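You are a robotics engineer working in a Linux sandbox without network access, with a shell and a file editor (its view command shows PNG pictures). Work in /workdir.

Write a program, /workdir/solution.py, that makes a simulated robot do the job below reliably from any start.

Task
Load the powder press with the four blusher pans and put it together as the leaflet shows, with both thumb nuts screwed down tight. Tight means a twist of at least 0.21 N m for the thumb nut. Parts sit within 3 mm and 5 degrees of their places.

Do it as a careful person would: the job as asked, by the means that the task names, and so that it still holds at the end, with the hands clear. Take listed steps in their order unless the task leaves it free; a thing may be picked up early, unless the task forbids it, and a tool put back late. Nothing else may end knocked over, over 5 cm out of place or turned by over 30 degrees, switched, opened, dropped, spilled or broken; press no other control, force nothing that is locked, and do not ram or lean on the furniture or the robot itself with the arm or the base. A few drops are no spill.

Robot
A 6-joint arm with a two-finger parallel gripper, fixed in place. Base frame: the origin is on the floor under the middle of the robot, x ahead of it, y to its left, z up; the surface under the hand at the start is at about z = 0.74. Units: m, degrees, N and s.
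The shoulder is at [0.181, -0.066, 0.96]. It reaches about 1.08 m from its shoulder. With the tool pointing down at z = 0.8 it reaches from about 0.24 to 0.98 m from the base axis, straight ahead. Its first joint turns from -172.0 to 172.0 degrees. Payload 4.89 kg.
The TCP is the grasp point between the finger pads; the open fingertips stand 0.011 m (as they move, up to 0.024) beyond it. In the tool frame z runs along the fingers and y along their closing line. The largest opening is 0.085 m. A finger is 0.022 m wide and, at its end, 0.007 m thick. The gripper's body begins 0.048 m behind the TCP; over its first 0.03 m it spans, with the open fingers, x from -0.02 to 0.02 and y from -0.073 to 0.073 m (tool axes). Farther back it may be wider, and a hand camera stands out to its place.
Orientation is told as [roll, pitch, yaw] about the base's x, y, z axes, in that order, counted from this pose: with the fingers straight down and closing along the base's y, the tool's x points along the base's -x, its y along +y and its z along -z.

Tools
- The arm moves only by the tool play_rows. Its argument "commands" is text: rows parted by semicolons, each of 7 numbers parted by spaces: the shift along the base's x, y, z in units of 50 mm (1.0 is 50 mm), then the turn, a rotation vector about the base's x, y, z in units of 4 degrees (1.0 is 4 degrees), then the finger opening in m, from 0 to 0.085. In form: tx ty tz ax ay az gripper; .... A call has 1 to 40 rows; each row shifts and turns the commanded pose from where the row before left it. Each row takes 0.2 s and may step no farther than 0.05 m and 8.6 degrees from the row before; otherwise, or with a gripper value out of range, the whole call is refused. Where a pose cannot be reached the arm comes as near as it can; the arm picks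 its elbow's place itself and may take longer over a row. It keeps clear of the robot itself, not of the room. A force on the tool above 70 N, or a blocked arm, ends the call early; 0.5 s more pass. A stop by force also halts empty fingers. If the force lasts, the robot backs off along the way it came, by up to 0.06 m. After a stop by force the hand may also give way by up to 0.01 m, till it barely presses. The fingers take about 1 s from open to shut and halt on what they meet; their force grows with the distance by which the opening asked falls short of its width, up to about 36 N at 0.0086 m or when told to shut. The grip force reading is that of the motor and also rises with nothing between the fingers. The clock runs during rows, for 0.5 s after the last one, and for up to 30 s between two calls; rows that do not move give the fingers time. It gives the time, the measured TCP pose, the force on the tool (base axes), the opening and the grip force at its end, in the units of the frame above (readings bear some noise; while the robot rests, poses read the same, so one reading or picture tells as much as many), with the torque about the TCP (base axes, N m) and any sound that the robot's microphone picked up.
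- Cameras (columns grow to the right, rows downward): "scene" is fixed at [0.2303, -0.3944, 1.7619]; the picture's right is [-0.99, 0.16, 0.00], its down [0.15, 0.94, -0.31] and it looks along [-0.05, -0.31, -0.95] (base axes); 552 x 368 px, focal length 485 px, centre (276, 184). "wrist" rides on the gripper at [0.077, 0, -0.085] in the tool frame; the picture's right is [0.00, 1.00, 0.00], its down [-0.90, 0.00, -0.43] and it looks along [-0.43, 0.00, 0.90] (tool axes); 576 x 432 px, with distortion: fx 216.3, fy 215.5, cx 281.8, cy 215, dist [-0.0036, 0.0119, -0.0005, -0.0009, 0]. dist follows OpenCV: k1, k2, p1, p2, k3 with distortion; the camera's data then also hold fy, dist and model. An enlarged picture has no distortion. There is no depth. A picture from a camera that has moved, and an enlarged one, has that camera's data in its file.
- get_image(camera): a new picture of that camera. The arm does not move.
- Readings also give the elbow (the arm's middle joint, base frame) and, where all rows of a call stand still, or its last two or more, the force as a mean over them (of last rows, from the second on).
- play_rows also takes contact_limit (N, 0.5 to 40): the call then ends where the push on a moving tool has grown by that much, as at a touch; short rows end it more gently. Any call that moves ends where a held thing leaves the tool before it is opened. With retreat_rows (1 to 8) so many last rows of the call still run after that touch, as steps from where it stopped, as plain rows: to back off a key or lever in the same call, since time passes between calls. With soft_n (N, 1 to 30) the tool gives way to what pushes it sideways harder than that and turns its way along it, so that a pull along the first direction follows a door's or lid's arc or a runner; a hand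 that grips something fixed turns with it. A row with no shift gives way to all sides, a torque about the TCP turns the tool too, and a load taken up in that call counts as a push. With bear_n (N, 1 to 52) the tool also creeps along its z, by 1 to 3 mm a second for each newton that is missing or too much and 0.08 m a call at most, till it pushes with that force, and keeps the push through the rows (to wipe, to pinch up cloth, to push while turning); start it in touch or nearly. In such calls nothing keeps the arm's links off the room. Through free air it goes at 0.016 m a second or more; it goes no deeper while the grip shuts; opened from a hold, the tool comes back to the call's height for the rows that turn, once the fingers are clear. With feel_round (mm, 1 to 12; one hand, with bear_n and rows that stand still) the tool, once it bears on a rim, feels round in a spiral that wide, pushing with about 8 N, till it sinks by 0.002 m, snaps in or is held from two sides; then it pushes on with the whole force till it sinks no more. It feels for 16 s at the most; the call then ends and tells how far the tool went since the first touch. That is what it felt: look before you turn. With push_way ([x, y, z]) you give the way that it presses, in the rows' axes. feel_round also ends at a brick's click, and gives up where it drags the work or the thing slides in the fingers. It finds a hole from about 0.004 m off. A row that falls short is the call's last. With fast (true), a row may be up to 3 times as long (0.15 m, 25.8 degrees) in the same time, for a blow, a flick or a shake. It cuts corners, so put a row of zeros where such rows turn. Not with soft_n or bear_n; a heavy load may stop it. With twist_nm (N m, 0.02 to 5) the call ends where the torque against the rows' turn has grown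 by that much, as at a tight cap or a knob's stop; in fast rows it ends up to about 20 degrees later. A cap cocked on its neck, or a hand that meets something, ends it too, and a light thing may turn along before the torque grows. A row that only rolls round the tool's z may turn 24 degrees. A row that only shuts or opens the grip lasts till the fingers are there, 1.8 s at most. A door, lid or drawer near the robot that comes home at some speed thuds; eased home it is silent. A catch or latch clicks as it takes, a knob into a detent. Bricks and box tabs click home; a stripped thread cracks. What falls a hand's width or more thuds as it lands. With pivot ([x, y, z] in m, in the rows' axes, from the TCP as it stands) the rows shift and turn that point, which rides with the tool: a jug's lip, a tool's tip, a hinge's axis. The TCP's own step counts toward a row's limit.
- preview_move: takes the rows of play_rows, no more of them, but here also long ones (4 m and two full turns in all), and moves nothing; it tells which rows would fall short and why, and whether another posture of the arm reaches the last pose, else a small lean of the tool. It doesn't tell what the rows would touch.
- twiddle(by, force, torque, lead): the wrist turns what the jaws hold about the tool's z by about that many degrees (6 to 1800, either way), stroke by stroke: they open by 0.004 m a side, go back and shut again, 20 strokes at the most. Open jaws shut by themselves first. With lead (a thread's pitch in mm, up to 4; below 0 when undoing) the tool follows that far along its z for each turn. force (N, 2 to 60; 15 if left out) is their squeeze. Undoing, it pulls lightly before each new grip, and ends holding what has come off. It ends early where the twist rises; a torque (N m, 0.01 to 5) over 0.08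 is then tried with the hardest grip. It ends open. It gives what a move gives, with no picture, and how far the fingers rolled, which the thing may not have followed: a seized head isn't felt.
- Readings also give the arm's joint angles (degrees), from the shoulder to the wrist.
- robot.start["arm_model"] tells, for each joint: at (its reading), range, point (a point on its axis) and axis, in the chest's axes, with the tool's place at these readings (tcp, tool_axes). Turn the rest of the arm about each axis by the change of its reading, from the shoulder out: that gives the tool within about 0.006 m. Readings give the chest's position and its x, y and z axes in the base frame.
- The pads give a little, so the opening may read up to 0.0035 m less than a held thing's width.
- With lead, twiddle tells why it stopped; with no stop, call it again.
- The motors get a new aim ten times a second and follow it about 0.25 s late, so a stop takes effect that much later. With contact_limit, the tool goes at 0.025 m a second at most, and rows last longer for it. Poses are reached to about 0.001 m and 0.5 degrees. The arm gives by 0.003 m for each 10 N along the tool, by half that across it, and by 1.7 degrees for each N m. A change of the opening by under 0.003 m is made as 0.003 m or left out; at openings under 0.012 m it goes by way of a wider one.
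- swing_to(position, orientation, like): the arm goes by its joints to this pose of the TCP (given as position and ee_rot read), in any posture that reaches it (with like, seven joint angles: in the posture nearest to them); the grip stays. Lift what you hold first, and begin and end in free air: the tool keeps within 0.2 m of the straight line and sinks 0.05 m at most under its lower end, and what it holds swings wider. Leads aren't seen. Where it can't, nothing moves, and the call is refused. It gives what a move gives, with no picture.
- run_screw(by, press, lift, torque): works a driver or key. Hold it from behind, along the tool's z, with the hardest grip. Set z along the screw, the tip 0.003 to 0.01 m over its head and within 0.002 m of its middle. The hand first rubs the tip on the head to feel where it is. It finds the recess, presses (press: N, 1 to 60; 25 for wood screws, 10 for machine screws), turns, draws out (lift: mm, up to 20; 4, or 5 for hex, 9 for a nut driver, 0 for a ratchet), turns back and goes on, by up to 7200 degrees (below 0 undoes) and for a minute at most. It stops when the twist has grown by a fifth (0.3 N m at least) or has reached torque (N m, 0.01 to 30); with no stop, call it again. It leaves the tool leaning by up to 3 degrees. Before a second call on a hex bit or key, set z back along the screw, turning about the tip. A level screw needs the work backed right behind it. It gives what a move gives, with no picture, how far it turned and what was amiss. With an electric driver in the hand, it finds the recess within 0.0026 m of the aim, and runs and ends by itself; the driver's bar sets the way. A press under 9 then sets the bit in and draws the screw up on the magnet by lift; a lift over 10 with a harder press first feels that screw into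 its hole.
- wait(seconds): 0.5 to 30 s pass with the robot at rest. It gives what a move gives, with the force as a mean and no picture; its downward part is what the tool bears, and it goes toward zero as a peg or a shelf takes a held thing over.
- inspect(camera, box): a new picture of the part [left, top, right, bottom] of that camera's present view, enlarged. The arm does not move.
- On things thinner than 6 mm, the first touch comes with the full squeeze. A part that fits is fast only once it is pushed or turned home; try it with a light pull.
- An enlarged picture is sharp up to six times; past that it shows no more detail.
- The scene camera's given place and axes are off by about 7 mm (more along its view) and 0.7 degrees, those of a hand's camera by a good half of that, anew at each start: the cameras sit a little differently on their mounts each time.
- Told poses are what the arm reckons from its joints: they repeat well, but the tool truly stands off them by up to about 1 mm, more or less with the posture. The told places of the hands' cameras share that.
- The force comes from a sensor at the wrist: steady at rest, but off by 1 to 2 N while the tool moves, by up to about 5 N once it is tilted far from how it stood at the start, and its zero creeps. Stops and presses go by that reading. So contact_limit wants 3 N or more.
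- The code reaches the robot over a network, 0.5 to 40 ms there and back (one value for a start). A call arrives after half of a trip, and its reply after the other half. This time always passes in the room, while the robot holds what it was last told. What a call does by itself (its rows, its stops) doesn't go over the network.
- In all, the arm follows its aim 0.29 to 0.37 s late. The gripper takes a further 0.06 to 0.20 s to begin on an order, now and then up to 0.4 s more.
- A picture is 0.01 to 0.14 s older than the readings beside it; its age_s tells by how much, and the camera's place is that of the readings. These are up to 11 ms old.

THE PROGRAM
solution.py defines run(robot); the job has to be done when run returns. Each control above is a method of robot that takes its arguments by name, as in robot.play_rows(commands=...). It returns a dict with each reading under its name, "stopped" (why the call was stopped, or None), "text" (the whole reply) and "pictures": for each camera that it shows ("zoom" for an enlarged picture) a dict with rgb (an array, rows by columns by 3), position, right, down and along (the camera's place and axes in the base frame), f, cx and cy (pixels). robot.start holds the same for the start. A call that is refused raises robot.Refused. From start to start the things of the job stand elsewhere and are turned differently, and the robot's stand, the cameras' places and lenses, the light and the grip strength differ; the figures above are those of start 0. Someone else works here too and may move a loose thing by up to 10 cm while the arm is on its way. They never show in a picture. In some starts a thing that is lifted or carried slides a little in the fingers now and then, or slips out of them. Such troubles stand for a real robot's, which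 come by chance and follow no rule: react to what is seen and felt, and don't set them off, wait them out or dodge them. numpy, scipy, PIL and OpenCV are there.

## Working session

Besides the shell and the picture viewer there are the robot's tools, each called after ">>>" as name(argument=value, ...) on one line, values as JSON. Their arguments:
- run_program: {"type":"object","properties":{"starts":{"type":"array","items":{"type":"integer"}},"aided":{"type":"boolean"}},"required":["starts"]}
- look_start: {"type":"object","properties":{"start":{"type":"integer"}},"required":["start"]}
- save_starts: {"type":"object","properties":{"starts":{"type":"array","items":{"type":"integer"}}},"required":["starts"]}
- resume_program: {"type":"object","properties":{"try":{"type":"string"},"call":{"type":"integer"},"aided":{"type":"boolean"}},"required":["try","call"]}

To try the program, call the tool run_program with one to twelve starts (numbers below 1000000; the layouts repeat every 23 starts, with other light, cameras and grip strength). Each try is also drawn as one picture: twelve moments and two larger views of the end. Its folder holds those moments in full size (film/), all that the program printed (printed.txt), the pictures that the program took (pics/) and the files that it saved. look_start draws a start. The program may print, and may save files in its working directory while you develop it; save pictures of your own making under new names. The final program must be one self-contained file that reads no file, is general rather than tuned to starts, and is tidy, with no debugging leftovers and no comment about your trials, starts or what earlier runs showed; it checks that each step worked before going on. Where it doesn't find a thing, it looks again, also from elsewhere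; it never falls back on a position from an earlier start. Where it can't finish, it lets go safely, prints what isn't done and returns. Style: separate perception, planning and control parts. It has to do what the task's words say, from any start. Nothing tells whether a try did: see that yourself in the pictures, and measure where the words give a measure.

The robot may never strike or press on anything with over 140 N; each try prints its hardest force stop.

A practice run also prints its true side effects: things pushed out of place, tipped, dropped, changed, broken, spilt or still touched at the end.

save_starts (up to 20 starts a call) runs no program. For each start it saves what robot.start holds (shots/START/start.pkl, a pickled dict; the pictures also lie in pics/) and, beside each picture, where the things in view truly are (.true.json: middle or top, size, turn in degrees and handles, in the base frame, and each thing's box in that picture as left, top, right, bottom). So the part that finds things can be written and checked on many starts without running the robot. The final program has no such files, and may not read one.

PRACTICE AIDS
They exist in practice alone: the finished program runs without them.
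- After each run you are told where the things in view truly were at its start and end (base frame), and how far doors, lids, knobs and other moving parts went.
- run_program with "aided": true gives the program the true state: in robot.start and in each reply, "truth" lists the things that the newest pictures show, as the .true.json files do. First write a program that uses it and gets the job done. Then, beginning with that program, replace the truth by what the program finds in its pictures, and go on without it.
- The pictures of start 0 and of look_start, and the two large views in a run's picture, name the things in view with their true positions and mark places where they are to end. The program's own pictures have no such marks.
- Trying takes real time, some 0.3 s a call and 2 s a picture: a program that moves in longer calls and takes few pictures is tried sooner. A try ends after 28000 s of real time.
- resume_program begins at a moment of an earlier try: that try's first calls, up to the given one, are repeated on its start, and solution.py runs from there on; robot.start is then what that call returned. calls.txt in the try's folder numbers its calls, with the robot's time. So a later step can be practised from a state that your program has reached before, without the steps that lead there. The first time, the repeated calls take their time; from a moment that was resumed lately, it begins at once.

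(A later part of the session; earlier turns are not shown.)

```bash
cd /workdir && cat src/b_vision.py
```

```text
# ======================================================================== perception

WRIST_SIZE, WRIST_CENTRE, WRIST_FOCAL = np.array([576, 432]), np.array([282, 215]), 216.0
FAINT_EDGE = 0.035          # step in log brightness at which an edge counts half
SURE, CLEAR = 0.33, 0.45    # scores from which a fit is believed, and from which it needs no second opinion


def camera_axes(picture):
    return Rotation.from_matrix(np.array([picture[axis] for axis in ('right', 'down', 'along')]).T).as_matrix()


def edge_field(tone):
    """For each pixel the edge's direction, as a doubled angle, times its strength from 0 to 1."""
    gx, gy = (cv2.Sobel(tone, cv2.CV_32F, *d) / 4 for d in ((1, 0), (0, 1)))
    xx, yy, xy = (gx * gx).mean(2), (gy * gy).mean(2), (gx * gy).mean(2)
    return np.dstack([xx - yy, 2 * xy]) / (xx + yy + (2 * FAINT_EDGE) ** 2)[..., None]


class View:
    """A picture with the pose of its camera and the solids that stand in its way."""

    def __init__(self, picture, camera, screens=()):
        self.rgb = picture['rgb'].astype(np.float32)
        self.camera, self.screens = camera, list(screens)
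        self.f = picture['f']
        self.centre = np.array([picture['cx'], picture['cy']]) - 0.5
        self.size = np.array(self.rgb.shape[1::-1])
        self.tone = np.log(cv2.GaussianBlur(self.rgb, (0, 0), 0.8) + 25)
        self._grain = {}

    def project(self, points):
        q = self.camera.local(points)
        return self.centre + self.f * q[..., :2] / np.maximum(q[..., 2:], 1.0)

    def pixel(self, point):
        """The length that one pixel covers at a point."""
        return max(self.camera.local(point)[2], 30.0) / self.f

    def sample(self, image, points, border=cv2.BORDER_REPLICATE):
        """Values of an image at a two-dimensional array of points."""
        return cv2.remap(image, self.project(points).astype(np.float32), None, cv2.INTER_LINEAR,
                         borderMode=border)

    def shows(self, point, margin):
        """Whether anything within the margin of a point lies in the picture."""
        return (abs(self.project(point) - self.size / 2) < self.size / 2 + margin / self.pixel(point)).all()

    def sees(self, points, solids=()):
        uv = self.project(points)
        seen = ((uv > 3) & (uv < self.size - 4)).all(1)
        solids, middle = [*self.screens, *solids], points.mean(0)
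        if solids:
            ray, offsets = self.camera.p - middle, np.array([solid.pose.p for solid in solids]) - middle
            off_ray = offsets - np.outer(np.clip(offsets @ ray / (ray @ ray), 0, 1), ray)
            sizes = np.linalg.norm([solid.half for solid in solids], axis=1)
            near = np.linalg.norm(off_ray, axis=1) < sizes + np.linalg.norm(points - middle, axis=1).max()
            for solid in itertools.compress(solids, near):
                seen[seen] = ~solid.hides(points[seen], self.camera.p)
        return seen

    def grain(self, blur):
        """The picture's edge field, thinned to lines that are then spread over `blur` pixels."""
        blur = max(round(2 * blur) / 2, 1.0)
        if blur not in self._grain:
            slopes = (np.int16(1000 * cv2.Sobel(self.tone, cv2.CV_32F, *d)) for d in ((1, 0), (0, 1)))
            crests = cv2.Canny(*slopes, 1, 1, L2gradient=True) > 0
            field = 2.5 * blur * cv2.GaussianBlur(edge_field(self.tone) * crests[..., None], (0, 0), blur)
            self._grain[blur] = field / np.maximum(np.linalg.norm(field, axis=2, keepdims=True), 1)
        return self._grain[blur]


def visible_edges(part, view, screens=()):
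    """Points and tangents, in the base frame, of the part's edges that the view shows."""
    edges = part.kind.edges(part.pose.local(view.camera.p))
    points, tangents = part.pose.apply(edges[:, :3]), edges[:, 3:] @ part.pose.R.T
    seen = view.sees(points, [*part.solids(), *screens])
    return points[seen], tangents[seen]


def edge_offsets(view, points, tangents, spread):
    """Search across each model edge: the search directions, the offsets found and their weights."""
    normals = unit(np.cross(tangents, points - view.camera.p))
    pixel = view.pixel(points.mean(0))
    spread = max(spread, 0.9 * pixel)
    steps = np.arange(-int(3 * spread / pixel) - 2, int(3 * spread / pixel) + 3) * pixel
    across = points[:, None] + steps[:, None] * normals[:, None]
    strips = [view.sample(view.tone, across + k * pixel * tangents[:, None]) for k in (-1.5, 0, 1.5)]
    tones = sum(strips) / 3
    slope = np.sqrt(((tones[:, 2:] - tones[:, :-2]) ** 2).mean(2))
    askew = ((strips[2] - strips[0]) ** 2).mean(2)[:, 2:-2]
    before, here, after = slope[:, :-2], slope[:, 1:-1], slope[:, 2:]
    peaks = (here > before) & (here >= after)
    places = steps[2:-2] + pixel * np.clip((after - before) / (2 * (2 * here - before - after) + 1e-6), -1, 1)
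    strengths = np.maximum(here ** 2 - askew, 0) / (here ** 2 + askew + FAINT_EDGE ** 2)
    weights = peaks * strengths * np.exp(-0.5 * (places / spread) ** 2)
    offsets = (weights ** 2 * places).sum(1) / ((weights ** 2).sum(1) + 1e-9)
    return normals, offsets, weights.max(1), spread


def freedom(shift, rise, tilt, yaw):
    """The motions that a fit may make, as columns scaled by how far each is expected to go."""
    return np.diag([shift, shift, rise, tilt, tilt, yaw]).astype(float)


RESTING, LEANING = freedom(3, 1.5, 2, 6), freedom(3, 3, 9, 3)


def refine(part, views, motions, screens=(), spreads=(1.2, 0.8, 0.5, 0.35, 0.25, 0.25)):
    """Move the part until its edges lie on those in the pictures; returns it with its score."""
    part, gone = Part(part.kind, part.pose), np.zeros(motions.shape[1])
    for spread in spreads:
        normal, right, matches = np.eye(len(gone)), -gone, []
        for view in views:
            points, tangents = visible_edges(part, view, screens)
            if len(points) < 6:
                continue
            normals, offsets, weights, used = edge_offsets(view, points, tangents, spread)
            slopes = np.hstack([normals, np.radians(np.cross(points - part.pose.p, normals))]) @ motions
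            weighted = slopes.T * weights / (2 * used) ** 2
            normal, right = normal + weighted @ slopes, right + weighted @ offsets
            matches.append(weights)
        if not matches:
            return Part(part.kind, part.pose)
        step = np.linalg.solve(normal, right)
        gone, move = gone + step, motions @ step
        part.pose = part.pose.shifted(move[:3]).turned(move[3:])
        matches = np.concatenate(matches)
        part.score = matches.sum() / (len(matches) + 5) - min(0.004 * gone @ gone, 0.15)
    return part


def sweep(part, views, shifts, blur, screens=()):
    """How well the part's edges agree with the pictures at each of many shifts."""
    total, count = np.zeros(len(shifts)), 5
    for view in views:
        points, tangents = visible_edges(part, view, screens)
        if len(points) < 6:
            continue
        keep = slice(None, None, 1 + len(points) // 150)
        points, tangents = points[keep], tangents[keep]
        dx, dy = unit(view.project(points + 0.1 * tangents) - view.project(points)).T
        field = view.sample(view.grain(blur / view.pixel(part.pose.p)), points + shifts[:, None],
                            cv2.BORDER_CONSTANT)
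        total += field[..., 0] @ (dy * dy - dx * dx) - field[..., 1] @ (2 * dx * dy)
        count += len(points)
    return total / count


def locate(guesses, views, reach, motions, screens=(), tries=2):
    """The best fit near any of the guessed parts, each searched up to `reach` sideways."""
    step = max(reach / 14, 0.7)
    span = np.arange(-int(reach / step), int(reach / step) + 1) * step
    shifts = grid(span, span, [0.0])
    found = []
    for guess in guesses:
        agreement = sweep(guess, views, shifts, 0.6 * step, screens)
        best = agreement.argmax()
        found.append((agreement[best], Part(guess.kind, guess.pose.shifted(shifts[best]))))
    found.sort(key=lambda pair: -pair[0])
    spreads = (max(step, 1.0), 0.8, 0.5, 0.35, 0.25, 0.25)
    return max((refine(part, views, motions, screens, spreads) for _, part in found[:tries]),
               key=lambda part: part.score)


class Chart:
    """The edges that a view shows, laid onto a level square round a point."""

    def __init__(self, view, centre, reach, step, screens=()):
        span = np.arange(-reach, reach, step)
        self.step = step
        self.points = centre + np.dstack([*np.meshgrid(span, span), np.zeros((len(span),) * 2)])
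        clear = np.ones(view.rgb.shape[:2], np.float32)
        for solid in (*view.screens, *screens):
            shadow = np.clip(view.project(solid.surface(solid.half.max() / 4)), -1e4, 1e4)
            cv2.fillConvexPoly(clear, cv2.convexHull(shadow.astype(np.int32)), 0)
        clear = cv2.erode(view.sample(clear, self.points, cv2.BORDER_CONSTANT), np.ones((5, 5)))
        self.field = edge_field(view.sample(view.tone, self.points)) * clear[..., None]

    def rectangles(self, kind, count):
        """The places where the four sides of a box-shaped part show best."""
        field = cv2.GaussianBlur(self.field, (0, 0), 1.2)
        pad = int(kind.length / self.step)
        size, found = len(field), []
        for yaw in np.arange(0, 180, np.degrees(3 * self.step / kind.length) * 1.5):
            turned = np.radians(2 * yaw)
            across = np.pad(field @ np.float32([np.cos(turned), np.sin(turned)]), pad)
            edges = outline(kind.length, kind.width, 0, kind.length / 20)
            cells = np.rint(flat((0, 0, 0), yaw).apply(edges[:, :3]) / self.step).astype(int) + pad
            score = 1.0
            for way in ((1, 0), (-1, 0), (0, 1), (0, -1)):
                side = cells[edges[:, 3:5] @ way > 0.5]
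                total = sum(across[y:y + size, x:x + size] for x, y, _ in side) / len(side)
                score = score * (np.maximum(total if way[1] else -total, 0) + 0.05)
            best = np.unravel_index(score.argmax(), score.shape)
            found.append((score[best], Part(kind, flat(self.points[best] - UP * kind.height / 2, yaw))))
        return [part for _, part in sorted(found, key=lambda pair: -pair[0])[:count]]

    def spots(self):
        """Places with edges in all directions, as round any small part."""
        blur = 8 / self.step
        roundness = (cv2.GaussianBlur(np.linalg.norm(self.field, axis=2), (0, 0), blur)
                     - np.linalg.norm(cv2.GaussianBlur(self.field, (0, 0), blur), axis=2))
        peaks = (roundness == cv2.dilate(roundness, np.ones((11, 11)))) & (roundness > 0.05)
        return list(self.points[peaks][np.argsort(-roundness[peaks])])


def colour_of(part, views, screens=()):
    """The part's redness, its yellowness and its brightness against its surroundings, as log ratios."""
    body = part.kind.solids[0]
    face = Solid(body.pose, body.half * (0.85, 0.85, 1), body.round).placed(part.pose).surface(3)
    face = face[face[:, 2] > part.pose.p[2]]
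    kind = part.kind
    around = ring(kind.width + 30, 0) if kind.round else outline(kind.length + 50, kind.width + 50, 0)
    around = flat(part.pose.p, heading(part.pose.x)).apply(around[:, :3])
    found = []
    for view in views:
        seen = face[view.sees(face, screens)]
        if len(seen) > len(face) / 3:
            red, green, blue = np.median(view.sample(view.tone, seen[None])[0], axis=0)
            backdrop = np.median(view.sample(view.tone, around[None])[0, :, 1])
            found.append((red - green, green - blue, green - backdrop))
    return np.mean(found, axis=0) if found else np.full(3, np.nan)


def looks_right(part, views, screens=()):
    """Whether edges and colour bear out that the part is there."""
    if part.score < SURE:
        return False
    if len(part.kind.solids) > len(BASE.solids):
        return True
    red, yellow, bright = colour_of(part, views, screens)
    grey = abs(red) < 0.14 and yellow < 0.14
    return {'red': red > 0.25 and yellow < 0.35, 'teal': red < -0.22, 'brass': yellow > 0.3,
            'black': grey and bright < -0.2, 'white': grey and bright > -0.1, 'steel': grey}[part.kind.colour]


def leanings(part):
    """The ways in which a level part may lean on something, with its lowest point as low as before."""
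    if part.kind.round:
        turns = [tilt * unit(way) for tilt, size in ((18, 2), (40, 20)) for way in ring(size, 0)[::2, :3]]
    else:
        turns = [sign * np.array(turn) for sign in (-1, 1)
                 for turn in ((0, 4, 0), (0, 9, 0), (0, 16, 0), (12, 0, 0), (25, 0, 0))]
    for turn in turns:
        leant = Part(part.kind, part.pose.turned(part.pose.R @ turn))
        yield Part(part.kind, leant.pose.shifted(UP * (part.outline()[:, 2].min() - leant.outline()[:, 2].min())))


def attitudes(kind, point, levels):
    """Guesses at how a small part may rest at a point, in groups: standing, upside down, lying."""
    groups = [[Pose((*point[:2], level + kind.height / 2)) for level in levels]]
    if kind is NUT:
        groups.append([pose @ FLIP for pose in groups[0]])
    if kind.height > 10:
        groups.append([flat((*point[:2], level + kind.width / 2), yaw) @ ON_ITS_SIDE
                       for level in levels for yaw in range(0, 360 if kind is NUT else 180, 20)])
    return [[Part(kind, pose) for pose in group] for group in groups]


def identify(scene, kinds, point, views, reach, screens=()):
    """The small part that best explains what the views show near a point, or None.

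    Where only one kind is sought, it may also lean on something.
    """
    views = [view for view in views if view.shows(point, reach + 15)]
    groups = [group for kind in kinds for group in attitudes(kind, point, scene.levels(kind, point))]
    trials = [(group, RESTING) for group in sorted(groups, key=lambda group: group[0].lying)]
    if len(kinds) == 1:
        trials.append(([leant for part in groups[0] for leant in leanings(part)], LEANING))
    best = None
    for group, motions in trials:
        if best and best.score > 0.62 and abs(group[0].pose.z[2]) < 0.99:
            break
        part = locate(group, views, reach, motions, screens, tries=3)
        if part.lying and part.score > SURE / 2:
            turns = [Part(part.kind, part.pose.turned(UP * yaw)) for yaw in (*range(-12, 13, 4), 80, 90, 100)]
            part = locate(turns, views, 5, RESTING, screens, tries=3)
        part.score -= 0.03 * (motions is LEANING)
        if (not best or part.score > best.score) and looks_right(part, views, screens):
            best = part
    return best


def find_board(view, height):
    """The board in a picture of the whole bench, turned so that its y points to the robot's side."""
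    middle = view.camera.p + view.camera.z * (height - view.camera.p[2]) / view.camera.z[2]
    board = locate(Chart(view, middle, 700, 5).rectangles(BOARD, 3), [view], 15, freedom(5, 10, 0, 1))
    if board.pose.y @ board.pose.p > 0:
        board.pose = board.pose.turned(UP * 180)
    return board


def find_leaflet(scene, views):
    """Where along the back of the board the leaflet stands."""
    slide = np.zeros((6, 1))
    slide[:3, 0] = 10 * scene.board.x
    guesses = [Part(LEAFLET, (scene.board @ LEAFLET_PLACE).shifted(scene.board.x * x)) for x in range(-90, 91, 6)]
    best = max((refine(guess, views, slide, spreads=(4, 2)) for guess in guesses), key=lambda part: part.score)
    return best.solids()[0]


def find_long_part(scene, kind, wide, close):
    """The base or a plate, wherever it lies on the bench, or None."""
    guesses = []
    if kind in RACKS:
        guesses.append(Part(kind, Pose(scene.spot(*RACKS[kind], kind.stand + kind.height / 2), scene.board.R)))
    for view in wide:
        for seen in Chart(view, scene.spot(0, 0, kind.height), 520, 2.5, [scene.leaflet]).rectangles(kind, 2):
            ray = seen.pose.p - view.camera.p
            rises = np.array([-BOARD.height, 0, kind.stand][:2 + bool(kind.stand)])
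            guesses += [Part(kind, seen.pose.shifted(ray * rise / ray[2])) for rise in rises]
    found = [locate([guess], close, 14, freedom(4, 5, 1.5, 2)) for guess in guesses]
    if not any(part.score > 0.55 and looks_right(part, close) for part in found):
        found += [locate(list(leanings(guess)), close, 14, LEANING) for guess in guesses[::2]]
    return max((part for part in found if looks_right(part, close)), key=lambda part: part.score, default=None)


def find_near(scene, kinds, spots, views):
    """The distinct small parts near the spots, apart from those fitted to the press; the surest first."""
    found, tried = [], []
    for spot in spots:
        if all(apart(spot, other) > 9 for other in tried) and all(apart(spot, part.pose.p) > 17 for part in found):
            tried.append(spot)
            part = identify(scene, kinds, spot, views, 18, scene.solids())
            if part and all(np.linalg.norm(part.pose.p - seat.p) > 6 for seat in scene.filled_seats()):
                found.append(part)
    distinct = []
    for part in sorted(found, key=lambda part: -part.score):
        if all(apart(part.pose.p, other.pose.p) > 17 for other in distinct):
            distinct.append(part)
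    return distinct


def find_small_parts(scene, kinds, wide, close):
    """All parts of these kinds that the views show outside the things that the scene holds."""
    screens = [scene.leaflet, *scene.solids()]
    spots = [scene.spot(x, y) for x, y in PAN_STANDS + WASHER_STANDS]
    spots += [spot for view in wide for spot in Chart(view, scene.spot(0, 0, 10), 620, 2, screens).spots()]
    return find_near(scene, kinds, spots, close)


def find_at_seat(scene, kind, centre, views):
    """The part that sits in a seat or hangs over it, or None."""
    seat, screens, motions = scene.seat(centre), scene.press.solids(), freedom(1.5, 2, 4, 1)
    low = [Part(kind, seat.shifted(UP * dz)) for dz in (0, 2, 4)]
    found = [locate(low, views, 3, motions, screens, tries=3)]
    if found[0].score < 0.55 or not looks_right(found[0], views, screens):
        leans = 8 * ring(2, 0)[::3, :3] if kind.round else grid((-7, 0, 7), (-7, -3.5, 0, 3.5, 7), [0])
        high = [Part(kind, seat.shifted(UP * dz).turned(seat.R @ lean))
                for dz in np.arange(2, entry_height(kind, centre) + 4, 2.5) for lean in [(0, 0, 0), *leans]]
        found.append(locate(high, views, 3, motions, screens, tries=6))
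    return max((part for part in found if looks_right(part, views, screens)),
               key=lambda part: part.score, default=None)


def is_seated(part, seat):
    return apart(part.pose.p, seat.p) < 2 and part.outline()[:, 2].max() < seat.p[2] + part.kind.height / 2 + 2.5


def find_in_hand(held, view):
    """How the held part sits in the fingers, which let it slide along their faces; None if it doesn't show."""
    tool = view.tool
    motions = np.kron(np.eye(2), tool.R) @ np.diag([3, 0.3, 3, 0.5, 5, 0.5])
    expected = tool @ held.pose
    best = locate([Part(held.kind, expected)], [view], 3, motions)
    for swings in (range(-16, 17, 8), range(-60, 61, 6)):
        slid = locate([Part(held.kind, expected.shifted(tool.z * slide).turned(tool.y * swing))
                       for slide in (-3, 0, 3, 6, 9) for swing in swings], [view], 9, motions, tries=4)
        if slid.score > best.score + 0.04:
            best = slid
        if best.score > CLEAR:
            break
    return Part(held.kind, tool.inverse() @ best.pose, best.score) if best.score > SURE else None


def solve_mount(sightings):
    """The camera mount and plate pose that best explain the plate's fit in each view, and the mean miss."""
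    first = sightings[0][1]
    corners = grid((-90, 0, 90), (-20, 20), [first.kind.height / 2])
    rays = [unit(view.camera.local(part.pose.apply(corners))) for view, part in sightings]

    def unpack(x):
        return CAMERA_MOUNT.shifted(x[:3]).turned(x[3:6]), first.pose.shifted(x[6:9]).turned(x[9:])

    def misses(x):
        mount, target = unpack(x)
        return np.concatenate([180 * (unit((view.tool @ mount).local(target.apply(corners))) - seen)
                               for (view, _), seen in zip(sightings, rays)], axis=None)

    best = least_squares(lambda x: np.r_[misses(x), x[:3] / 30, x[3:6] / 3], np.zeros(12),
                         loss='soft_l1', f_scale=0.3).x
    return (*unpack(best), abs(misses(best)).mean())


def calibrate(views, plate):
    """The hand camera's true mount and the plate's pose from views all round it, or None."""
    for reach, rises in ((16, (-8, -4, 0, 4, 8)), (3, (0,))):
        guesses = [Part(plate.kind, plate.pose.shifted(UP * dz)) for dz in rises]
        sightings = [(view, locate(guesses, [view], reach, freedom(3, 4, 1, 1))) for view in views]
        sightings = [(view, part) for view, part in sightings if part.score > CLEAR]
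        if len(sightings) < 6:
            return None
        mount, pose, miss = solve_mount(sightings)
        plate = Part(plate.kind, pose)
        for view in views:
            view.camera = view.tool @ mount
    return (mount, pose) if miss < 0.3 else None
```

```bash
cd /workdir && cat src/c_plan.py src/d_arm.py
```

```text
# ======================================================================== planning

def clearance(points, solids, enough=25.0):
    """The least distance between points and solids, counted up to `enough`."""
    least = enough
    for solid in solids:
        near = points[points[:, 2] < solid.pose.p[2] + abs(solid.pose.R[2]) @ solid.half + least]
        near = near[(abs(near - solid.pose.p) < abs(solid.pose.R) @ solid.half + least).all(1)]
        if len(near):
            least = min(least, solid.distance(near).min())
    return least


def hand_points(opening, load=()):
    """Points on the hand and on what it holds, in the tool frame."""
    return np.vstack([solid.surface(np.clip(solid.half.min() * 0.6, 4, 25)) for solid in hand_solids(opening)]
                     + [solid.surface(7) for solid in load])


def stance(p, yaw, tilt=0.0, roll=0.0):
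    """A tool pose; a tilt above zero leans the tool about its closing line so that the camera rises."""
    return Pose(p, Rotation.from_euler('ZYX', (yaw, tilt, roll), degrees=True).as_matrix() @ TOOL_DOWN)


def stance_angles(tool):
    return Rotation.from_matrix(tool.R @ TOOL_DOWN).as_euler('ZYX', degrees=True)


class Posture:
    """How the arm stands for a tool pose, from the arm's link lengths; `ease` is how far it is from its limits."""
    SHOULDER = np.array([60.0, 0.0, 960.0])
    UPPER_ARM, FOREARM, SIDE_STEP, WRIST_LINK, TOOL_LENGTH = 425.0, 392.2, 133.3, 99.7, 242.0
    # For each swing of the first joint, the least lean at which the upper arm stays clear of the robot's mast.
    MAST = np.array([(-150, 90), (-149, 52), (-128, 52), (-122, 48), (-116, 43), (-110, 33), (-107, 17),
                     (-105.5, -19), (30, -19), (118, 2), (119, 90)]).T

    def __init__(self, tool):
        wrist = tool.p - self.TOOL_LENGTH * tool.z - self.SHOULDER
        swing = np.arctan2(wrist[1], wrist[0]) - np.arcsin(min(self.SIDE_STEP / np.hypot(*wrist[:2]), 1))
        side = np.array([-np.sin(swing), np.cos(swing), 0])
        link = unit(np.cross(tool.z, side))
        span = wrist - self.SIDE_STEP * side - self.WRIST_LINK * link
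        length = np.linalg.norm(span)
        bend = np.arccos(min((self.UPPER_ARM ** 2 + length ** 2 - self.FOREARM ** 2)
                             / (2 * self.UPPER_ARM * length), 1))
        self.swing, self.twist = np.degrees(swing), np.degrees(np.arctan2(link @ tool.y, -link @ tool.x))
        self.slack = self.UPPER_ARM + self.FOREARM - 6 - length
        self.headroom = np.degrees(np.arccos(span[2] / length) - bend) - np.interp(self.swing, *self.MAST)
        self.ease = min(self.slack / 2, self.headroom, 162 - abs(self.twist), 60 * (0.62 - link[2]))


def within_reach(*tools):
    return all(Posture(tool).ease > 0 for tool in tools)


def between(start, goal, step, turn):
    """Poses from start (left out) to goal, turning the way that the last joint's range allows."""
    first, last = Posture(start), Posture(goal)
    angles = stance_angles(start)
    change = stance_angles(goal) - angles
    allowed = wrap(last.swing - first.swing) - (last.twist - first.twist)
    change[0] = allowed + wrap(change[0] - allowed)
    count = int(max(np.linalg.norm(goal.p - start.p) / step, np.linalg.norm(change) / turn)) + 1
    return [stance(start.p + (goal.p - start.p) * k / count, *(angles + change * k / count))
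            for k in range(1, count + 1)]


def along(path, step, turn):
    return [pose for start, goal in zip(path, path[1:]) for pose in between(start, goal, step, turn)]


def climb(pose, height, caution):
    """Stops from a pose up to a height that give way to the mast and to the end of reach.

    `caution` is the ease that the arm is to keep on the way up and at the top.
    """
    axis = Pose(Posture.SHOULDER)
    stops, last = [pose], None
    for _ in range(60):
        higher = pose.at_height(np.clip(height, pose.p[2], pose.p[2] + 12))
        posture, arrived = Posture(higher), pose.p[2] > height - 0.1
        if posture.headroom < caution[int(arrived)] and abs(posture.swing) > 60:
            move, pose = 'swing', axis.turned(-2 * UP * np.sign(posture.swing)) @ axis.inverse() @ pose
        elif posture.slack < 2 * caution[int(arrived)]:
            move, pose = 'draw in', pose.shifted(8 * unit((axis.p - pose.p) * (1, 1, 0)))
        elif not arrived:
            move, pose = 'rise', higher
        else:
            break
        stops, last = stops[:len(stops) - (move == last)] + [pose], move
    return stops


TRAVEL_HEIGHT = 44.0    # over the table; clears any small part, also one that somebody has moved
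CAUTIONS = ((0, 0), (0, 14), (7, 14), (18, 18))


def routes(scene, start, goal, body):
    """Clear ways from start to goal as lists of stops: low and straight ones first, then detours."""
    obstacles = scene.obstacles()
    least_ease = min(0, Posture(start).ease) - 0.5

    def room(poses):
        return clearance(np.vstack([pose.apply(body) for pose in poses]), obstacles, 12.0)

    def passable(path, wanted):
        poses = path[:1] + along(path, 14, 7)
        return all(Posture(pose).ease > least_ease for pose in poses) and room(poses) > wanted

    tight = min(room([start]), room([goal])) - 1.5
    if apart(start.p, goal.p) < 30 and passable([start, goal], tight):
        yield [goal]
    lifts = [scene.table + TRAVEL_HEIGHT - (body @ end.R[2]).min() for end in (start, goal)]
    for hub, caution in itertools.product((None, (0, 30), (100, -20), (-100, -20)), CAUTIONS):
        for rise in range(0, 201, 40):
            up, down = (climb(end, lift + rise, caution) for end, lift in zip((start, goal), lifts))
            turn = [Pose(scene.spot(*hub), end.R).at_height(max(lifts) + rise + 20)
                    for end in (up[-1], down[-1])] if hub else []
            if passable([up[-1], *turn, down[-1]], 9) and passable(up, tight) and passable(down, tight):
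                yield up[1:] + turn + down[::-1]
                break


def viewpoints(target, R, distance, slant=0.0):
    """Tool poses with the axes R from which the hand camera sees the target, first at the sideways slant asked."""
    for ahead, aside in ((0, slant), (13, slant), (25, slant), (-10, slant), (10, 25), (10, -25), (22, 35), (22, -35)):
        ray = R @ unit(np.array([-np.tan(np.radians(ahead)), np.tan(np.radians(aside)), 1.0]))
        yield Pose(target - distance * ray - R @ CAMERA_MOUNT.p, R)


@dataclass
class Grip:
    """A way to take a part; `rest` is how it is to be set down first, if it can't go straight in."""
    tool: Pose
    width: float
    cost: float
    rest: np.ndarray = None
    opening: float = 0.0

    @property
    def hover(self):
        return self.tool.shifted(-50 * self.tool.z)


TILTS = (0, 4, 8, 12, 18, 24, 30, 40, 50, 60, -4, -8, -12, -18, -24, -30)
TIP_GAP = 1.8


def grip_options(part, floor):
    """Every way to take a part that rests over a floor of the given height."""
    kind, pose = part.kind, part.pose
    if part.lying:
        across = unit(np.cross(UP, pose.z))
        frame, half = Pose(pose.p, np.array([pose.z, across, np.cross(pose.z, across)]).T), kind.width / 2
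        depth, yaws = half + 5, range(0, 360, 90)
    else:
        frame, half = pose if pose.z[2] > 0 else pose @ FLIP, kind.height / 2
        depth, yaws = kind.depth if part.upright else half + 5, range(0, 360, 15 if kind.round else 180)
    gap = TIP_GAP if kind.height > 6 else 0.2

    def take(yaw, tilt, forward, cost, rest=None, width=kind.width):
        corner = FINGER_HALF * abs(np.sin(np.radians(tilt)))
        tip = stance((forward, 0, max(half - depth, floor - pose.p[2] + gap + corner)), 0, tilt)
        tool = frame @ flat((0, 0, 0), yaw) @ tip.shifted(-tip.z * finger_reach(width))
        return Grip(tool, width, cost, rest)

    for yaw, tilt in itertools.product(yaws, TILTS):
        lean, side = abs(tilt), np.sign(tilt)
        forward = -4 * np.sin(np.radians(tilt))
        as_it_is = rotation(UP * -yaw) @ frame.R.T @ pose.R
        if not kind.round:
            if lean <= 30:
                yield from (take(yaw, tilt, shift, lean / 4 + abs(shift) / 15) for shift in (0, -20, 20, -40, 40))
        elif part.upright:
            if lean <= (0 if kind is NUT else 12):
                yield take(yaw, tilt, 0, lean / 4)
            yield take(yaw, tilt, forward, 8 + lean / 4, as_it_is)
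        else:
            lengthwise = part.lying and yaw % 180 != 0
            ends_up = side * np.cos(np.radians(yaw)) > 0 or kind.either_way or not part.lying
            if (tilt < -20 or tilt > 45) and ends_up and not lengthwise:
                length = (kind.height if part.lying else kind.width) / 2
                inset = max(TIP_GAP + FINGER_HALF * np.cos(np.radians(tilt)) - length, -1.0)
                yield take(yaw, tilt, side * inset, abs(tilt - (64 if tilt > 0 else -30)) / 4,
                           rotation((0, -90 * side, 0)) @ as_it_is)
            if part.lying:
                yield take(yaw, tilt, forward, 20 + lean / 4, as_it_is, kind.height if lengthwise else kind.width)


def grips(scene, part, handy):
    """The ways to take a part that leave the hand room, best first; `handy` is the yaw preferred."""
    obstacles = scene.obstacles(without=[part])
    options = []
    for grip in grip_options(part, scene.ground(part.pose.p)):
        if within_reach(grip.tool, grip.hover, grip.tool.shifted(UP * 25)):
            grip.cost += abs(wrap(stance_angles(grip.tool)[0] - handy)) / 120
            grip.cost += max(0, 14 - Posture(grip.tool).slack) / 10
            options.append(grip)
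    options.sort(key=lambda grip: grip.cost)
    for play, wanted in ((14, 4.0), (8, 1.5)):
        for grip in options:
            opening = min(grip.width + play, 85)
            body = grip.tool.apply(hand_points(opening))
            if clearance(body + UP * wanted, obstacles) > wanted:
                yield replace(grip, opening=opening)


def levelled(part, limit=4.0):
    """The part's pose without its tilt, if that is under the limit, as fits leave it on something that rests flat."""
    axis = part.pose.z
    level = unit(axis * (1, 1, 0)) if part.lying else UP * np.sign(axis[2])
    tilt = angle_between(axis, level)
    return part.pose.turned(unit(np.cross(axis, level)) * tilt) if tilt < limit else part.pose


def axis_change(a, b):
    """The angle between two parts' axes, whichever way these point."""
    return min(angle_between(a.z, b.z), angle_between(a.z, -b.z))


def follow_part(tool, before, part):
    """A tool pose planned for a part at `before`, carried along to where the part is now."""
    old, new = (before.z, part.pose.z) if part.kind.round else (before.x, part.pose.x)
    turn = wrap(2 * (heading(new) - heading(old))) / 2 if part.lying or not part.kind.round else 0.0
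    return flat(part.pose.p, turn) @ tool.shifted(-before.p)


def releases(scene, held, places, opening):
    """Tool poses that put the held part at one of the places and leave the hand room there."""
    body, obstacles = hand_points(opening), scene.obstacles()
    for place in places:
        tool = place @ held.pose.inverse()
        points = tool.apply(body)
        low = points[:, 2] < points[:, 2].min() + 10
        if (within_reach(tool, tool.shifted(UP * 40))
                and clearance(points[~low], obstacles) > 3 and clearance(points[low] + UP * 9, obstacles) > 1):
            yield tool


def seatings(press, held, centre):
    """The poses in which the held part may go to its seat, those with the camera over the press first."""
    seat = press.pose @ Pose(centre)
    flip = FLIP if held.pose.z[2] > 0 else Pose()
    askew = heading(flip.R @ held.pose.R[1]) - 90
    askew = askew if held.kind.round else 180 * round(askew / 180)
    inward = 0 if centre[0] >= 0 else 180
    turns = (0, 180, 30, -30, 150, -150) if held.kind.round else (0, 180)
    return [seat @ flat((0, 0, 0), inward + turn - askew) @ flip for turn in turns]


def serves(scene, grip, part, centre):
    """Whether a part that is taken with this grip can go straight to its seat."""
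    held = Part(part.kind, grip.tool.inverse() @ part.pose)
    return any(releases(scene, held, seatings(scene.press, held, centre), grip.width + 8))


def free_places(scene, kind, rest, near, yaws):
    """Level places with room for a part that is turned as `rest` says, the nearest first."""
    shape = np.vstack([solid.surface(6) for solid in kind.solids]) @ rest.T
    things = scene.holders() + scene.solids()
    spots = grid(np.arange(-150, 251, 20), np.arange(-30, 241, 15))
    for x, y in spots[np.argsort(np.linalg.norm(spots - near, axis=1))]:
        spot = scene.spot(x, y)
        centre = (*spot[:2], scene.ground(spot) - shape[:, 2].min())
        for yaw in yaws:
            place = flat(centre, heading(scene.board.x) + yaw)
            points = place.apply(shape)
            margins = scene.margin(points)
            if (margins.min() > 4 or margins.max() < -14) and clearance(points, things) > 18:
                yield place @ Pose(R=rest)


# ======================================================================== control

class Trouble(Exception):
    """A step went wrong."""


class OutOfReach(Trouble):
    """The arm could not follow a move."""


class NotFound(Trouble):
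    """A part is nowhere to be seen."""


class Arm:
    """Moves the arm and takes pictures. `aim` tracks the pose that the rows have commanded so far."""

    def __init__(self, robot):
        self.robot, self.mount = robot, CAMERA_MOUNT
        self.held = None    # the part in the fingers, with its pose in the tool frame
        self.read(robot.start)
        self.aim, self.opening = self.pose, min(self.width, 85.0)

    def read(self, reply):
        turned = Rotation.from_euler('xyz', reply['ee_rot'], degrees=True).as_matrix()
        self.pose = Pose(1000 * np.array(reply['position']), turned @ TOOL_DOWN)
        self.width = 1000 * reply['width']
        self.stopped = reply.get('stopped')
        return reply

    def rows(self, poses):
        return [' '.join('%.5f' % v for v in (*(b.p - a.p) / 50, *rotation_vector(b.R @ a.R.T) / 4,
                                              self.opening / 1000))
                for a, b in zip([self.aim, *poses], poses)]

    def reaches(self, path):
        """Whether the arm can follow the path without meeting its limits or itself."""
        fine = along([self.aim, *path], 45, 10)
        rows = self.rows(fine if len(fine) <= 40 else along([self.aim, *path], 120, 25))
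        try:
            return 'every row is in reach' in self.robot.preview_move(commands=';'.join(rows))['text']
        except self.robot.Refused:
            return False

    def play(self, poses, **guards):
        """Run through the poses; returns whether the arm got to the last."""
        for first in range(0, len(poses), 40):
            part = poses[first:first + 40]
            reply = self.read(self.robot.play_rows(commands=';'.join(self.rows(part)), **guards))
            if self.stopped or 'out of reach' in reply['text']:
                self.aim = self.pose
                if 'left the tool' in reply['text']:
                    self.lose_grip()
                return False
            self.aim = part[-1]
        return True

    def lose_grip(self):
        self.held = None
        raise Trouble('the part slipped out of the fingers')

    def move(self, goal, step=45.0, rest=0):
        """A straight move through free air."""
        if not self.play(between(self.aim, goal, step, 8.0) + [goal] * rest):
            raise Trouble('the arm was stopped: %s' % self.stopped) if self.stopped else OutOfReach('out of reach')
        error = self.pose.p - goal.p
        self.aim = goal.shifted(0.3 * error).turned(0.3 * rotation_vector(self.pose.R @ goal.R.T))

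    def creep(self, goal, force, step=4.0):
        """A slow move that ends at a touch; returns whether it touched."""
        return not self.play(between(self.aim, goal, step, 1.0), contact_limit=force)

    def fingers(self, opening):
        self.opening = float(np.clip(opening, 0, 85))
        self.play([self.aim] * 2)

    def let_go(self, opening, back):
        """Open the fingers and draw them out along their length."""
        self.held = None
        self.fingers(opening)
        with contextlib.suppress(OutOfReach):
            self.move(self.aim.shifted(-back * self.aim.z), step=15, rest=1)

    def twist(self, degrees, torque):
        """Screw what lies between the fingers; returns whether the torque was reached."""
        reply = self.read(self.robot.twiddle(by=degrees, force=15, torque=torque,
                                             lead=THREAD_PITCH * np.sign(degrees)))
        self.aim, self.opening, self.held = self.pose, self.width, None
        return 'rose to the torque' in reply['text']

    def picture(self, window):
        """An enlarged picture of a window of the hand camera's view."""
        picture = self.robot.inspect(camera='wrist', box=[int(edge) for edge in window])['pictures']['zoom']
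        tool = Pose(self.pose.p, camera_axes(picture) @ CAMERA_MOUNT.R.T)
        view = View(picture, tool @ self.mount, [solid.placed(tool) for solid in hand_solids(self.width)[:8]])
        view.tool = tool
        return view

    def load(self):
        """The solids of the held part, in the tool frame."""
        return self.held.solids() if self.held else []

    def picture_of(self, points, margin):
        """A picture that is just wide enough for the points and a margin round them."""
        q = (self.pose @ self.mount).local(points)
        depth = np.maximum(q[:, 2:], 30.0)
        uv, spare = WRIST_CENTRE + WRIST_FOCAL * q[:, :2] / depth, WRIST_FOCAL * margin / depth
        low, high = np.clip((uv - spare).min(0), 0, WRIST_SIZE), np.clip((uv + spare).max(0), 0, WRIST_SIZE)
        half = np.maximum((high - low) / 2, 60)
        middle = np.clip((low + high) / 2, half, WRIST_SIZE - half)
        return self.picture((*(middle - half), *(middle + half)))

    def overview(self, window=None):
        """A picture from the fixed camera."""
        if window is None:
            picture = self.robot.get_image(camera='scene')['pictures']['scene']
        else:
            picture = self.robot.inspect(camera='scene', box=[int(edge) for edge in window])['pictures']['zoom']
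        return View(picture, Pose(1000 * np.array(picture['position']), camera_axes(picture)))


class Pilot:
    """Takes the hand across the bench by ways that are clear of everything known."""

    def __init__(self, arm, scene):
        self.arm, self.scene = arm, scene

    def route(self, goal, then=()):
        """A clear way to the goal that the arm can follow, and go on from to further poses; or None."""
        body = hand_points(self.arm.opening, self.arm.load())
        if within_reach(goal) and clearance(goal.apply(body), self.scene.obstacles()) > 3:
            for path in itertools.islice(routes(self.scene, self.arm.aim, goal, body), 6):
                if self.arm.reaches([*path, *then]):
                    return path
        return None

    def travel(self, goal, then=()):
        """Go to the goal if there is a way; returns whether the hand got there."""
        for _ in range(2):
            path = self.route(goal, then)
            if not path:
                break
            try:
                for stop in path:
                    self.arm.move(stop, rest=int(stop is path[-1]))
                return True
            except OutOfReach:
                continue
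        return False

    def go(self, goals):
        """Go to the first of the goals that can be reached; returns whether there was one."""
        return any(self.travel(goal) for goal in itertools.islice(filter(within_reach, goals), 30))

    def rise(self, height):
        """Straight up, or as far as the arm reaches."""
        for share in (1.0, 0.6, 0.3):
            goal = self.arm.aim.shifted(UP * height * share)
            if Posture(goal).slack > -4 and self.arm.reaches([goal]):
                self.arm.move(goal, step=15)
                return
```

```bash
cd /workdir && sed -n 1,300p src/e_job.py
```

```text
BOARD_TOP_GUESS = 749.0
SURVEYS = (((-130, 20), (130, 20)), ((-250, 130), (200, 130)), ((-330, -40), (330, -10), (0, 220)))
CALIBRATION_TURNS = ((-90, 0, 0, 250), (-90, -15, 0, 190), (-50, 0, 18, 180), (0, 0, 0, 170), (0, 0, -18, 180),
                     (0, 22, 0, 200), (60, 0, 0, 180), (-130, 0, -18, 180), (-180, 0, 0, 170), (-180, 15, 15, 200))


class Lookout:
    """Takes the cameras to where they are needed and keeps the scene up to date."""

    def __init__(self, arm, scene, pilot):
        self.arm, self.scene, self.pilot = arm, scene, pilot
        self.doubts = []    # parts that a survey showed and a close look didn't

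    # ------------------------------------------------------------ the whole bench

    def get_bearings(self):
        """Find the board and the long parts, calibrate the hand camera, then find the small parts."""
        scene = self.scene
        self.find_bench()
        wide, close = self.survey_pictures(SURVEYS[0])
        heights = [Part(BOARD, scene.board.shifted(UP * dz)) for dz in range(-24, 25, 8)]
        scene.board = locate(heights, wide, 40, freedom(5, 8, 0, 1), tries=4).pose
        scene.leaflet = find_leaflet(scene, wide)
        self.note_long_parts(wide, close)
        plate = self.calibrate_camera()
        for view in wide + close:
            view.camera = view.tool @ self.arm.mount
        foot = plate.pose.p[2] - plate.kind.height / 2
        step = min((foot - level for level in scene.levels(plate.kind, plate.pose.p)), key=abs)
        board = Part(BOARD, scene.board.shifted(UP * step))
        scene.board = locate([board], wide + close, 10, freedom(5, 0, 0, 1)).pose
        scene.leaflet = find_leaflet(scene, wide)
        scene.press = None
        self.note_long_parts(wide, close)
        self.note_small_parts(wide, close)

    def find_bench(self):
        """Find the board from the fixed camera, moving the arm out of its way if need be."""
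        start = self.arm.aim
        for swing in (0, 30, -30):
            aside = flat((0, 0, 0), swing) @ start
            if swing and self.arm.reaches([aside]):
                self.arm.move(aside)
            board = find_board(self.arm.overview(), BOARD_TOP_GUESS)
            if board.score > SURE:
                self.scene.board = board.pose
                self.scene.leaflet = block(560, 316, 5).placed(board.pose @ LEAFLET_PLACE)
                return
        raise NotFound('the board was not found')

    def survey_pictures(self, places):
        """Whole and enlarged pictures of the bench from high over the given places."""
        wide, close = [], []
        for x, y in places:
            if self.pilot.go(stance(self.scene.spot(x * share, y, height), heading(self.scene.board.x) - 90)
                             for share in (1, 0.7, 0.4, 0) for height in (330, 260)):
                self.open_wide()
                wide.append(self.arm.picture((0, 0, *WRIST_SIZE)))
                close += [self.arm.picture((u, v, u + 208, v + 156)) for u in (0, 184, 368) for v in (0, 130)]
        if not wide:
            raise Trouble('no place to look from was in reach')
        return wide, close

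    def open_wide(self):
        """Get empty fingers out of the camera's way."""
        if self.arm.opening < 84 and not self.arm.held:
            self.arm.fingers(85)

    def calibrate_camera(self):
        """Look at a plate from all round to learn how the hand camera sits; returns that plate."""
        for attempt, kind in enumerate((GUIDE, NEST, GUIDE, BAR)):
            if attempt:
                self.note_long_parts(*self.survey_pictures(SURVEYS[0]))
            for plate in self.scene.loose(kind):
                views = []
                for yaw, tilt, roll, distance in CALIBRATION_TURNS:
                    axes = stance((0, 0, 0), heading(self.scene.board.x) + yaw, tilt, roll).R
                    if self.pilot.go(viewpoints(plate.pose.p, axes, distance)):
                        views.append(self.arm.picture_of(plate.outline(), 14))
                found = calibrate(views, plate)
                if found:
                    self.arm.mount, plate.pose = found
                    return plate
        raise NotFound('no plate was seen well enough to calibrate the hand camera')

    def note_long_parts(self, wide, close):
        scene = self.scene
        press = find_long_part(scene, scene.press.kind if scene.press else BASE, wide, close)
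        if not scene.press:
            scene.press = press
        elif press and (apart(press.pose.p, scene.press.pose.p) > 5 or abs(press.pose.y @ scene.press.pose.x) > 0.07):
            scene.press.pose = press.pose.turned(UP * 180 * (press.pose.x @ scene.press.pose.x < 0))
        plates = [find_long_part(scene, kind, wide, close) for kind in RACKS if scene.needed(kind)]
        scene.parts = [part for part in (scene.press, *plates) if part]

    def note_small_parts(self, wide, close):
        self.keep_surest(find_small_parts(self.scene, list(filter(self.scene.needed, SMALL_KINDS)), wide, close))

    def keep_surest(self, found):
        """Add as many of the parts to the scene as are still needed."""
        for part in found:
            if any(part.kind is other.kind and apart(part.pose.p, other.pose.p) < 15 for other in self.doubts):
                part.score /= 2
        found.sort(key=lambda part: -part.score)
        for kind in SMALL_KINDS:
            self.scene.parts += [part for part in found if part.kind is kind][:self.scene.needed(kind)]

    def search(self, kind):
        """Look the bench over again, from one place after another, until a part of this kind shows clearly."""
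        def clear():
            return any(part.score > (CLEAR if kind.round else SURE) for part in scene.loose(kind))

        scene, wide, close = self.scene, [], []
        for places in SURVEYS:
            more = self.survey_pictures(places)
            wide, close = wide + more[0], close + more[1]
            self.note_long_parts(wide, close)
            self.note_small_parts(wide, close)
            if kind.round and not clear():
                scene.parts = [part for part in scene.parts if part.kind is not kind]
                self.keep_surest(find_small_parts(scene, [kind], wide, close) + self.search_press(kind))
            if clear():
                return
        if not scene.loose(kind):
            raise NotFound('no %s was found' % kind.name)

    def search_press(self, kind):
        """The small parts of a kind that lie on the press or close beside it."""
        press, views = self.scene.press, []
        for side in (-1, 1):
            axes = stance((0, 0, 0), heading(press.pose.x) + 90 * side).R
            if self.pilot.go(viewpoints(press.pose.p, axes, 220)):
                views += [self.arm.picture_of(press.pose.apply(grid((0, end), (-45, 45), (0, 50))), 12)
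                          for end in (-125, 125)]
        spots = press.pose.apply(grid(np.arange(-112, 113, 28), (0, -26, 26, -50, 50), [0]))
        return find_near(self.scene, [kind], spots, views)[:1]

    # ------------------------------------------------------------ single parts

    def look_at(self, part, axes):
        """A close picture of a part, with the tool turned about as `axes` say; none if out of reach."""
        yaw = stance_angles(Pose(R=axes))[0]
        turns = [axes] + [stance((0, 0, 0), yaw + swing, tilt).R for tilt in (0, 25, 50) for swing in (0, 90, -90, 180)]
        distance = 165 if part.kind.round else 200
        if not self.pilot.go(goal for R in turns for goal in viewpoints(part.pose.p, R, distance)):
            return []
        self.open_wide()
        return [self.arm.picture_of(part.outline(), 24)]

    def refind(self, part, views, reach):
        """Update a loose part from close pictures; returns whether they show it."""
        screens = self.scene.solids(without=[part])
        found = refine(part, views, RESTING, screens)
        if part.kind.round:
            fresh = identify(self.scene, [part.kind], part.pose.p, views, reach, screens)
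        else:
            turns = [Part(part.kind, part.pose.turned(UP * yaw)) for yaw in (0, -3, 3)]
            fresh = locate(turns, views, reach, freedom(3, 2, 1.5, 2), screens)
        if fresh and fresh.score > found.score - 0.05:
            found = fresh
        if not looks_right(found, views, screens):
            return False
        part.pose, part.score = levelled(found, 4 if part.kind.round else 1.2), found.score
        return True

    def confirm(self, part, axes):
        """Find a part from close by, from further sides too if it shows poorly; returns the pictures."""
        views, shown = [], False
        for swing in (0, 90, -90):
            views += self.look_at(part, rotation(UP * swing) @ axes)
            shown = bool(views) and self.refind(part, views, 20)
            if shown and part.score > 0.55:
                break
        if views and (not shown or part.kind.round and part.score < CLEAR):
            self.doubts.append(part)
            raise Trouble('the %s is not where it was seen' % part.kind.name)
        return views

    def check_hand(self):
        """See how the held part sits in the fingers."""
        arm = self.arm
        if arm.width < arm.opening + 1:
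            arm.lose_grip()
        arm.held = find_in_hand(arm.held, arm.picture_of(arm.pose.apply(arm.held.outline()), 12)) or arm.held

    # ------------------------------------------------------------ the press

    def press_picture(self, middle=0.0, half=108.0):
        """A picture of a stretch of the press, with the held part counted as a screen."""
        press = self.scene.press
        stretch = np.clip((middle - half, middle + half), -108, 108)
        top = max(press.kind.marks[len(BASE.marks):, 2], default=8) + 15 if half < 100 else STUD_TIP + 12
        view = self.arm.picture_of(press.pose.apply(grid(stretch, (-36, 36), (0, top))), 10)
        view.screens += [solid.placed(view.tool) for solid in self.arm.load()]
        return view

    def press_in(self, views, turning=True, screens=()):
        """The pose of the press in the pictures; a picture of a short stretch can't tell its turn."""
        press = self.scene.press
        guesses = [Part(press.kind, press.pose.turned(UP * yaw)) for yaw in ((0, -2, 2) if turning else (0,))]
        found = locate(guesses, views, 8, freedom(2, 0.7, 0, turning), [*self.scene.solids(without=[press]), *screens])
        if found.score < SURE:
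            raise Trouble('the press is not where it was seen')
        return found.pose

    def along_press(self):
        """The nearer of the two tool yaws that lie along the press."""
        yaw = heading(self.scene.press.pose.x)
        return yaw + 180 * (abs(wrap(stance_angles(self.arm.aim)[0] - yaw)) > 90)

    def inspect_seat(self, kind, centre):
        """Update the place of the press; returns the part that sits in a seat or hangs over it, or None."""
        scene, views = self.scene, []
        turns = [stance((0, 0, 0), self.along_press() + swing).R for swing in (0, 180, 90, -90)]
        if self.pilot.go(goal for R in turns for goal in viewpoints(scene.seat(centre).p, R, 190, 30)):
            self.open_wide()
            views.append(self.press_picture(centre[0], kind.length + 5))
        if self.pilot.go(goal for R in turns for goal in viewpoints(scene.press.pose.p + 35 * R[:, 0], R, 235, -24)):
            views.append(self.press_picture())
            if kind.round:
                views.append(self.press_picture(centre[0], kind.length + 5))
        scene.press.pose = self.press_in(views, screens=Part(kind, scene.seat(centre)).solids())
        found = find_at_seat(scene, kind, centre, views)
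        if found and is_seated(found, scene.seat(centre)):
            whole = Part(scene.press.kind.plus(kind, centre), scene.press.pose)
            scene.press.pose = refine(whole, views, freedom(2, 0.7, 0, 1)).pose
        return found


class Handler:
    """Takes parts, carries them and puts them down."""

    def __init__(self, arm, scene, pilot, lookout):
        self.arm, self.scene, self.pilot, self.lookout = arm, scene, pilot, lookout

    def choose_grip(self, part, centre):
        """The best grip that the arm can reach and that lets the part go to its seat, if it has one; or None."""
        scene = self.scene
        handy = heading(scene.press.pose.x) + 180 * (centre[0] < 0) if centre else heading(scene.board.x)
        usable = (grip for grip in grips(scene, part, handy)
                  if not centre or grip.rest is not None or serves(scene, grip, part, centre))
        for grip in itertools.islice(usable, 40):
            if self.pilot.route(grip.hover, [grip.tool, grip.tool.shifted(UP * 25)]):
                return grip
        return None

    def line_up(self, part, centre):
        """Look at a part closely and bring the hand over it; returns the grip, set to where the part is."""
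        grip = self.choose_grip(part, centre)
        axes = (grip.tool if grip else stance((0, 0, 0), heading(self.scene.board.x))).R
        views = self.lookout.confirm(part, axes)
        for _ in range(4):
            grip, planned = self.choose_grip(part, centre), part.pose
            if not grip:
                break
            if self.pilot.travel(grip.hover):
                latest = self.arm.picture_of(part.outline(), 14)
                shown = self.lookout.refind(part, views + [latest], 8)
                if not shown or refine(part, [latest], RESTING).score < SURE / 2:
                    raise Trouble('the %s is no longer where it was seen' % part.kind.name)
                if apart(part.pose.p, planned.p) < 4 and axis_change(part.pose, planned) < 5:
                    return replace(grip, tool=follow_part(grip.tool, planned, part))
        raise Trouble('the arm finds no way to take the %s' % part.kind.name)

    def take(self, part, centre=None):
        """Grip a part and lift it; returns the grip."""
        arm, grip = self.arm, self.line_up(part, centre)
        arm.fingers(grip.opening)
        self.reach_in(grip.tool, part.kind)
        self.close_on(part, grip.width)
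        self.scene.parts.remove(part)
        self.pilot.rise(25)
        self.lookout.check_hand()
        return grip

    def close_on(self, part, width):
        """Shut the fingers on the part between them and check that they meet it at its width."""
        arm, opening = self.arm, self.arm.opening
        arm.fingers(width - part.kind.squeeze)
        if abs(arm.width - width + 1) > 3:
            arm.let_go(opening, 50)
            raise Trouble('the fingers missed the %s' % part.kind.name)
        hold = arm.pose.inverse() @ part.pose
        arm.held = Part(part.kind, hold.shifted((0, -hold.p[1], 0)))

    def reach_in(self, tool, kind):
        """Bring the open fingers round a part, feeling for anything in the way; thin parts want the exact depth."""
        arm = self.arm
        arm.move(tool.shifted(-(kind.depth + 16) * tool.z), step=20)
        for tries_left in (4, 3, 2, 1, 0):
            touched = arm.creep(tool, 5)
            miss = arm.pose.p - tool.p
            if touched and np.linalg.norm(miss) > 2.5:
                arm.let_go(arm.opening, 50)
                raise Trouble('something is in the way of the fingers at the %s' % kind.name)
            if touched or kind.height > 6 or -0.7 < miss[2] < 0.3 or not tries_left:
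                return
            arm.aim = arm.aim.shifted(0.3 * miss)
```

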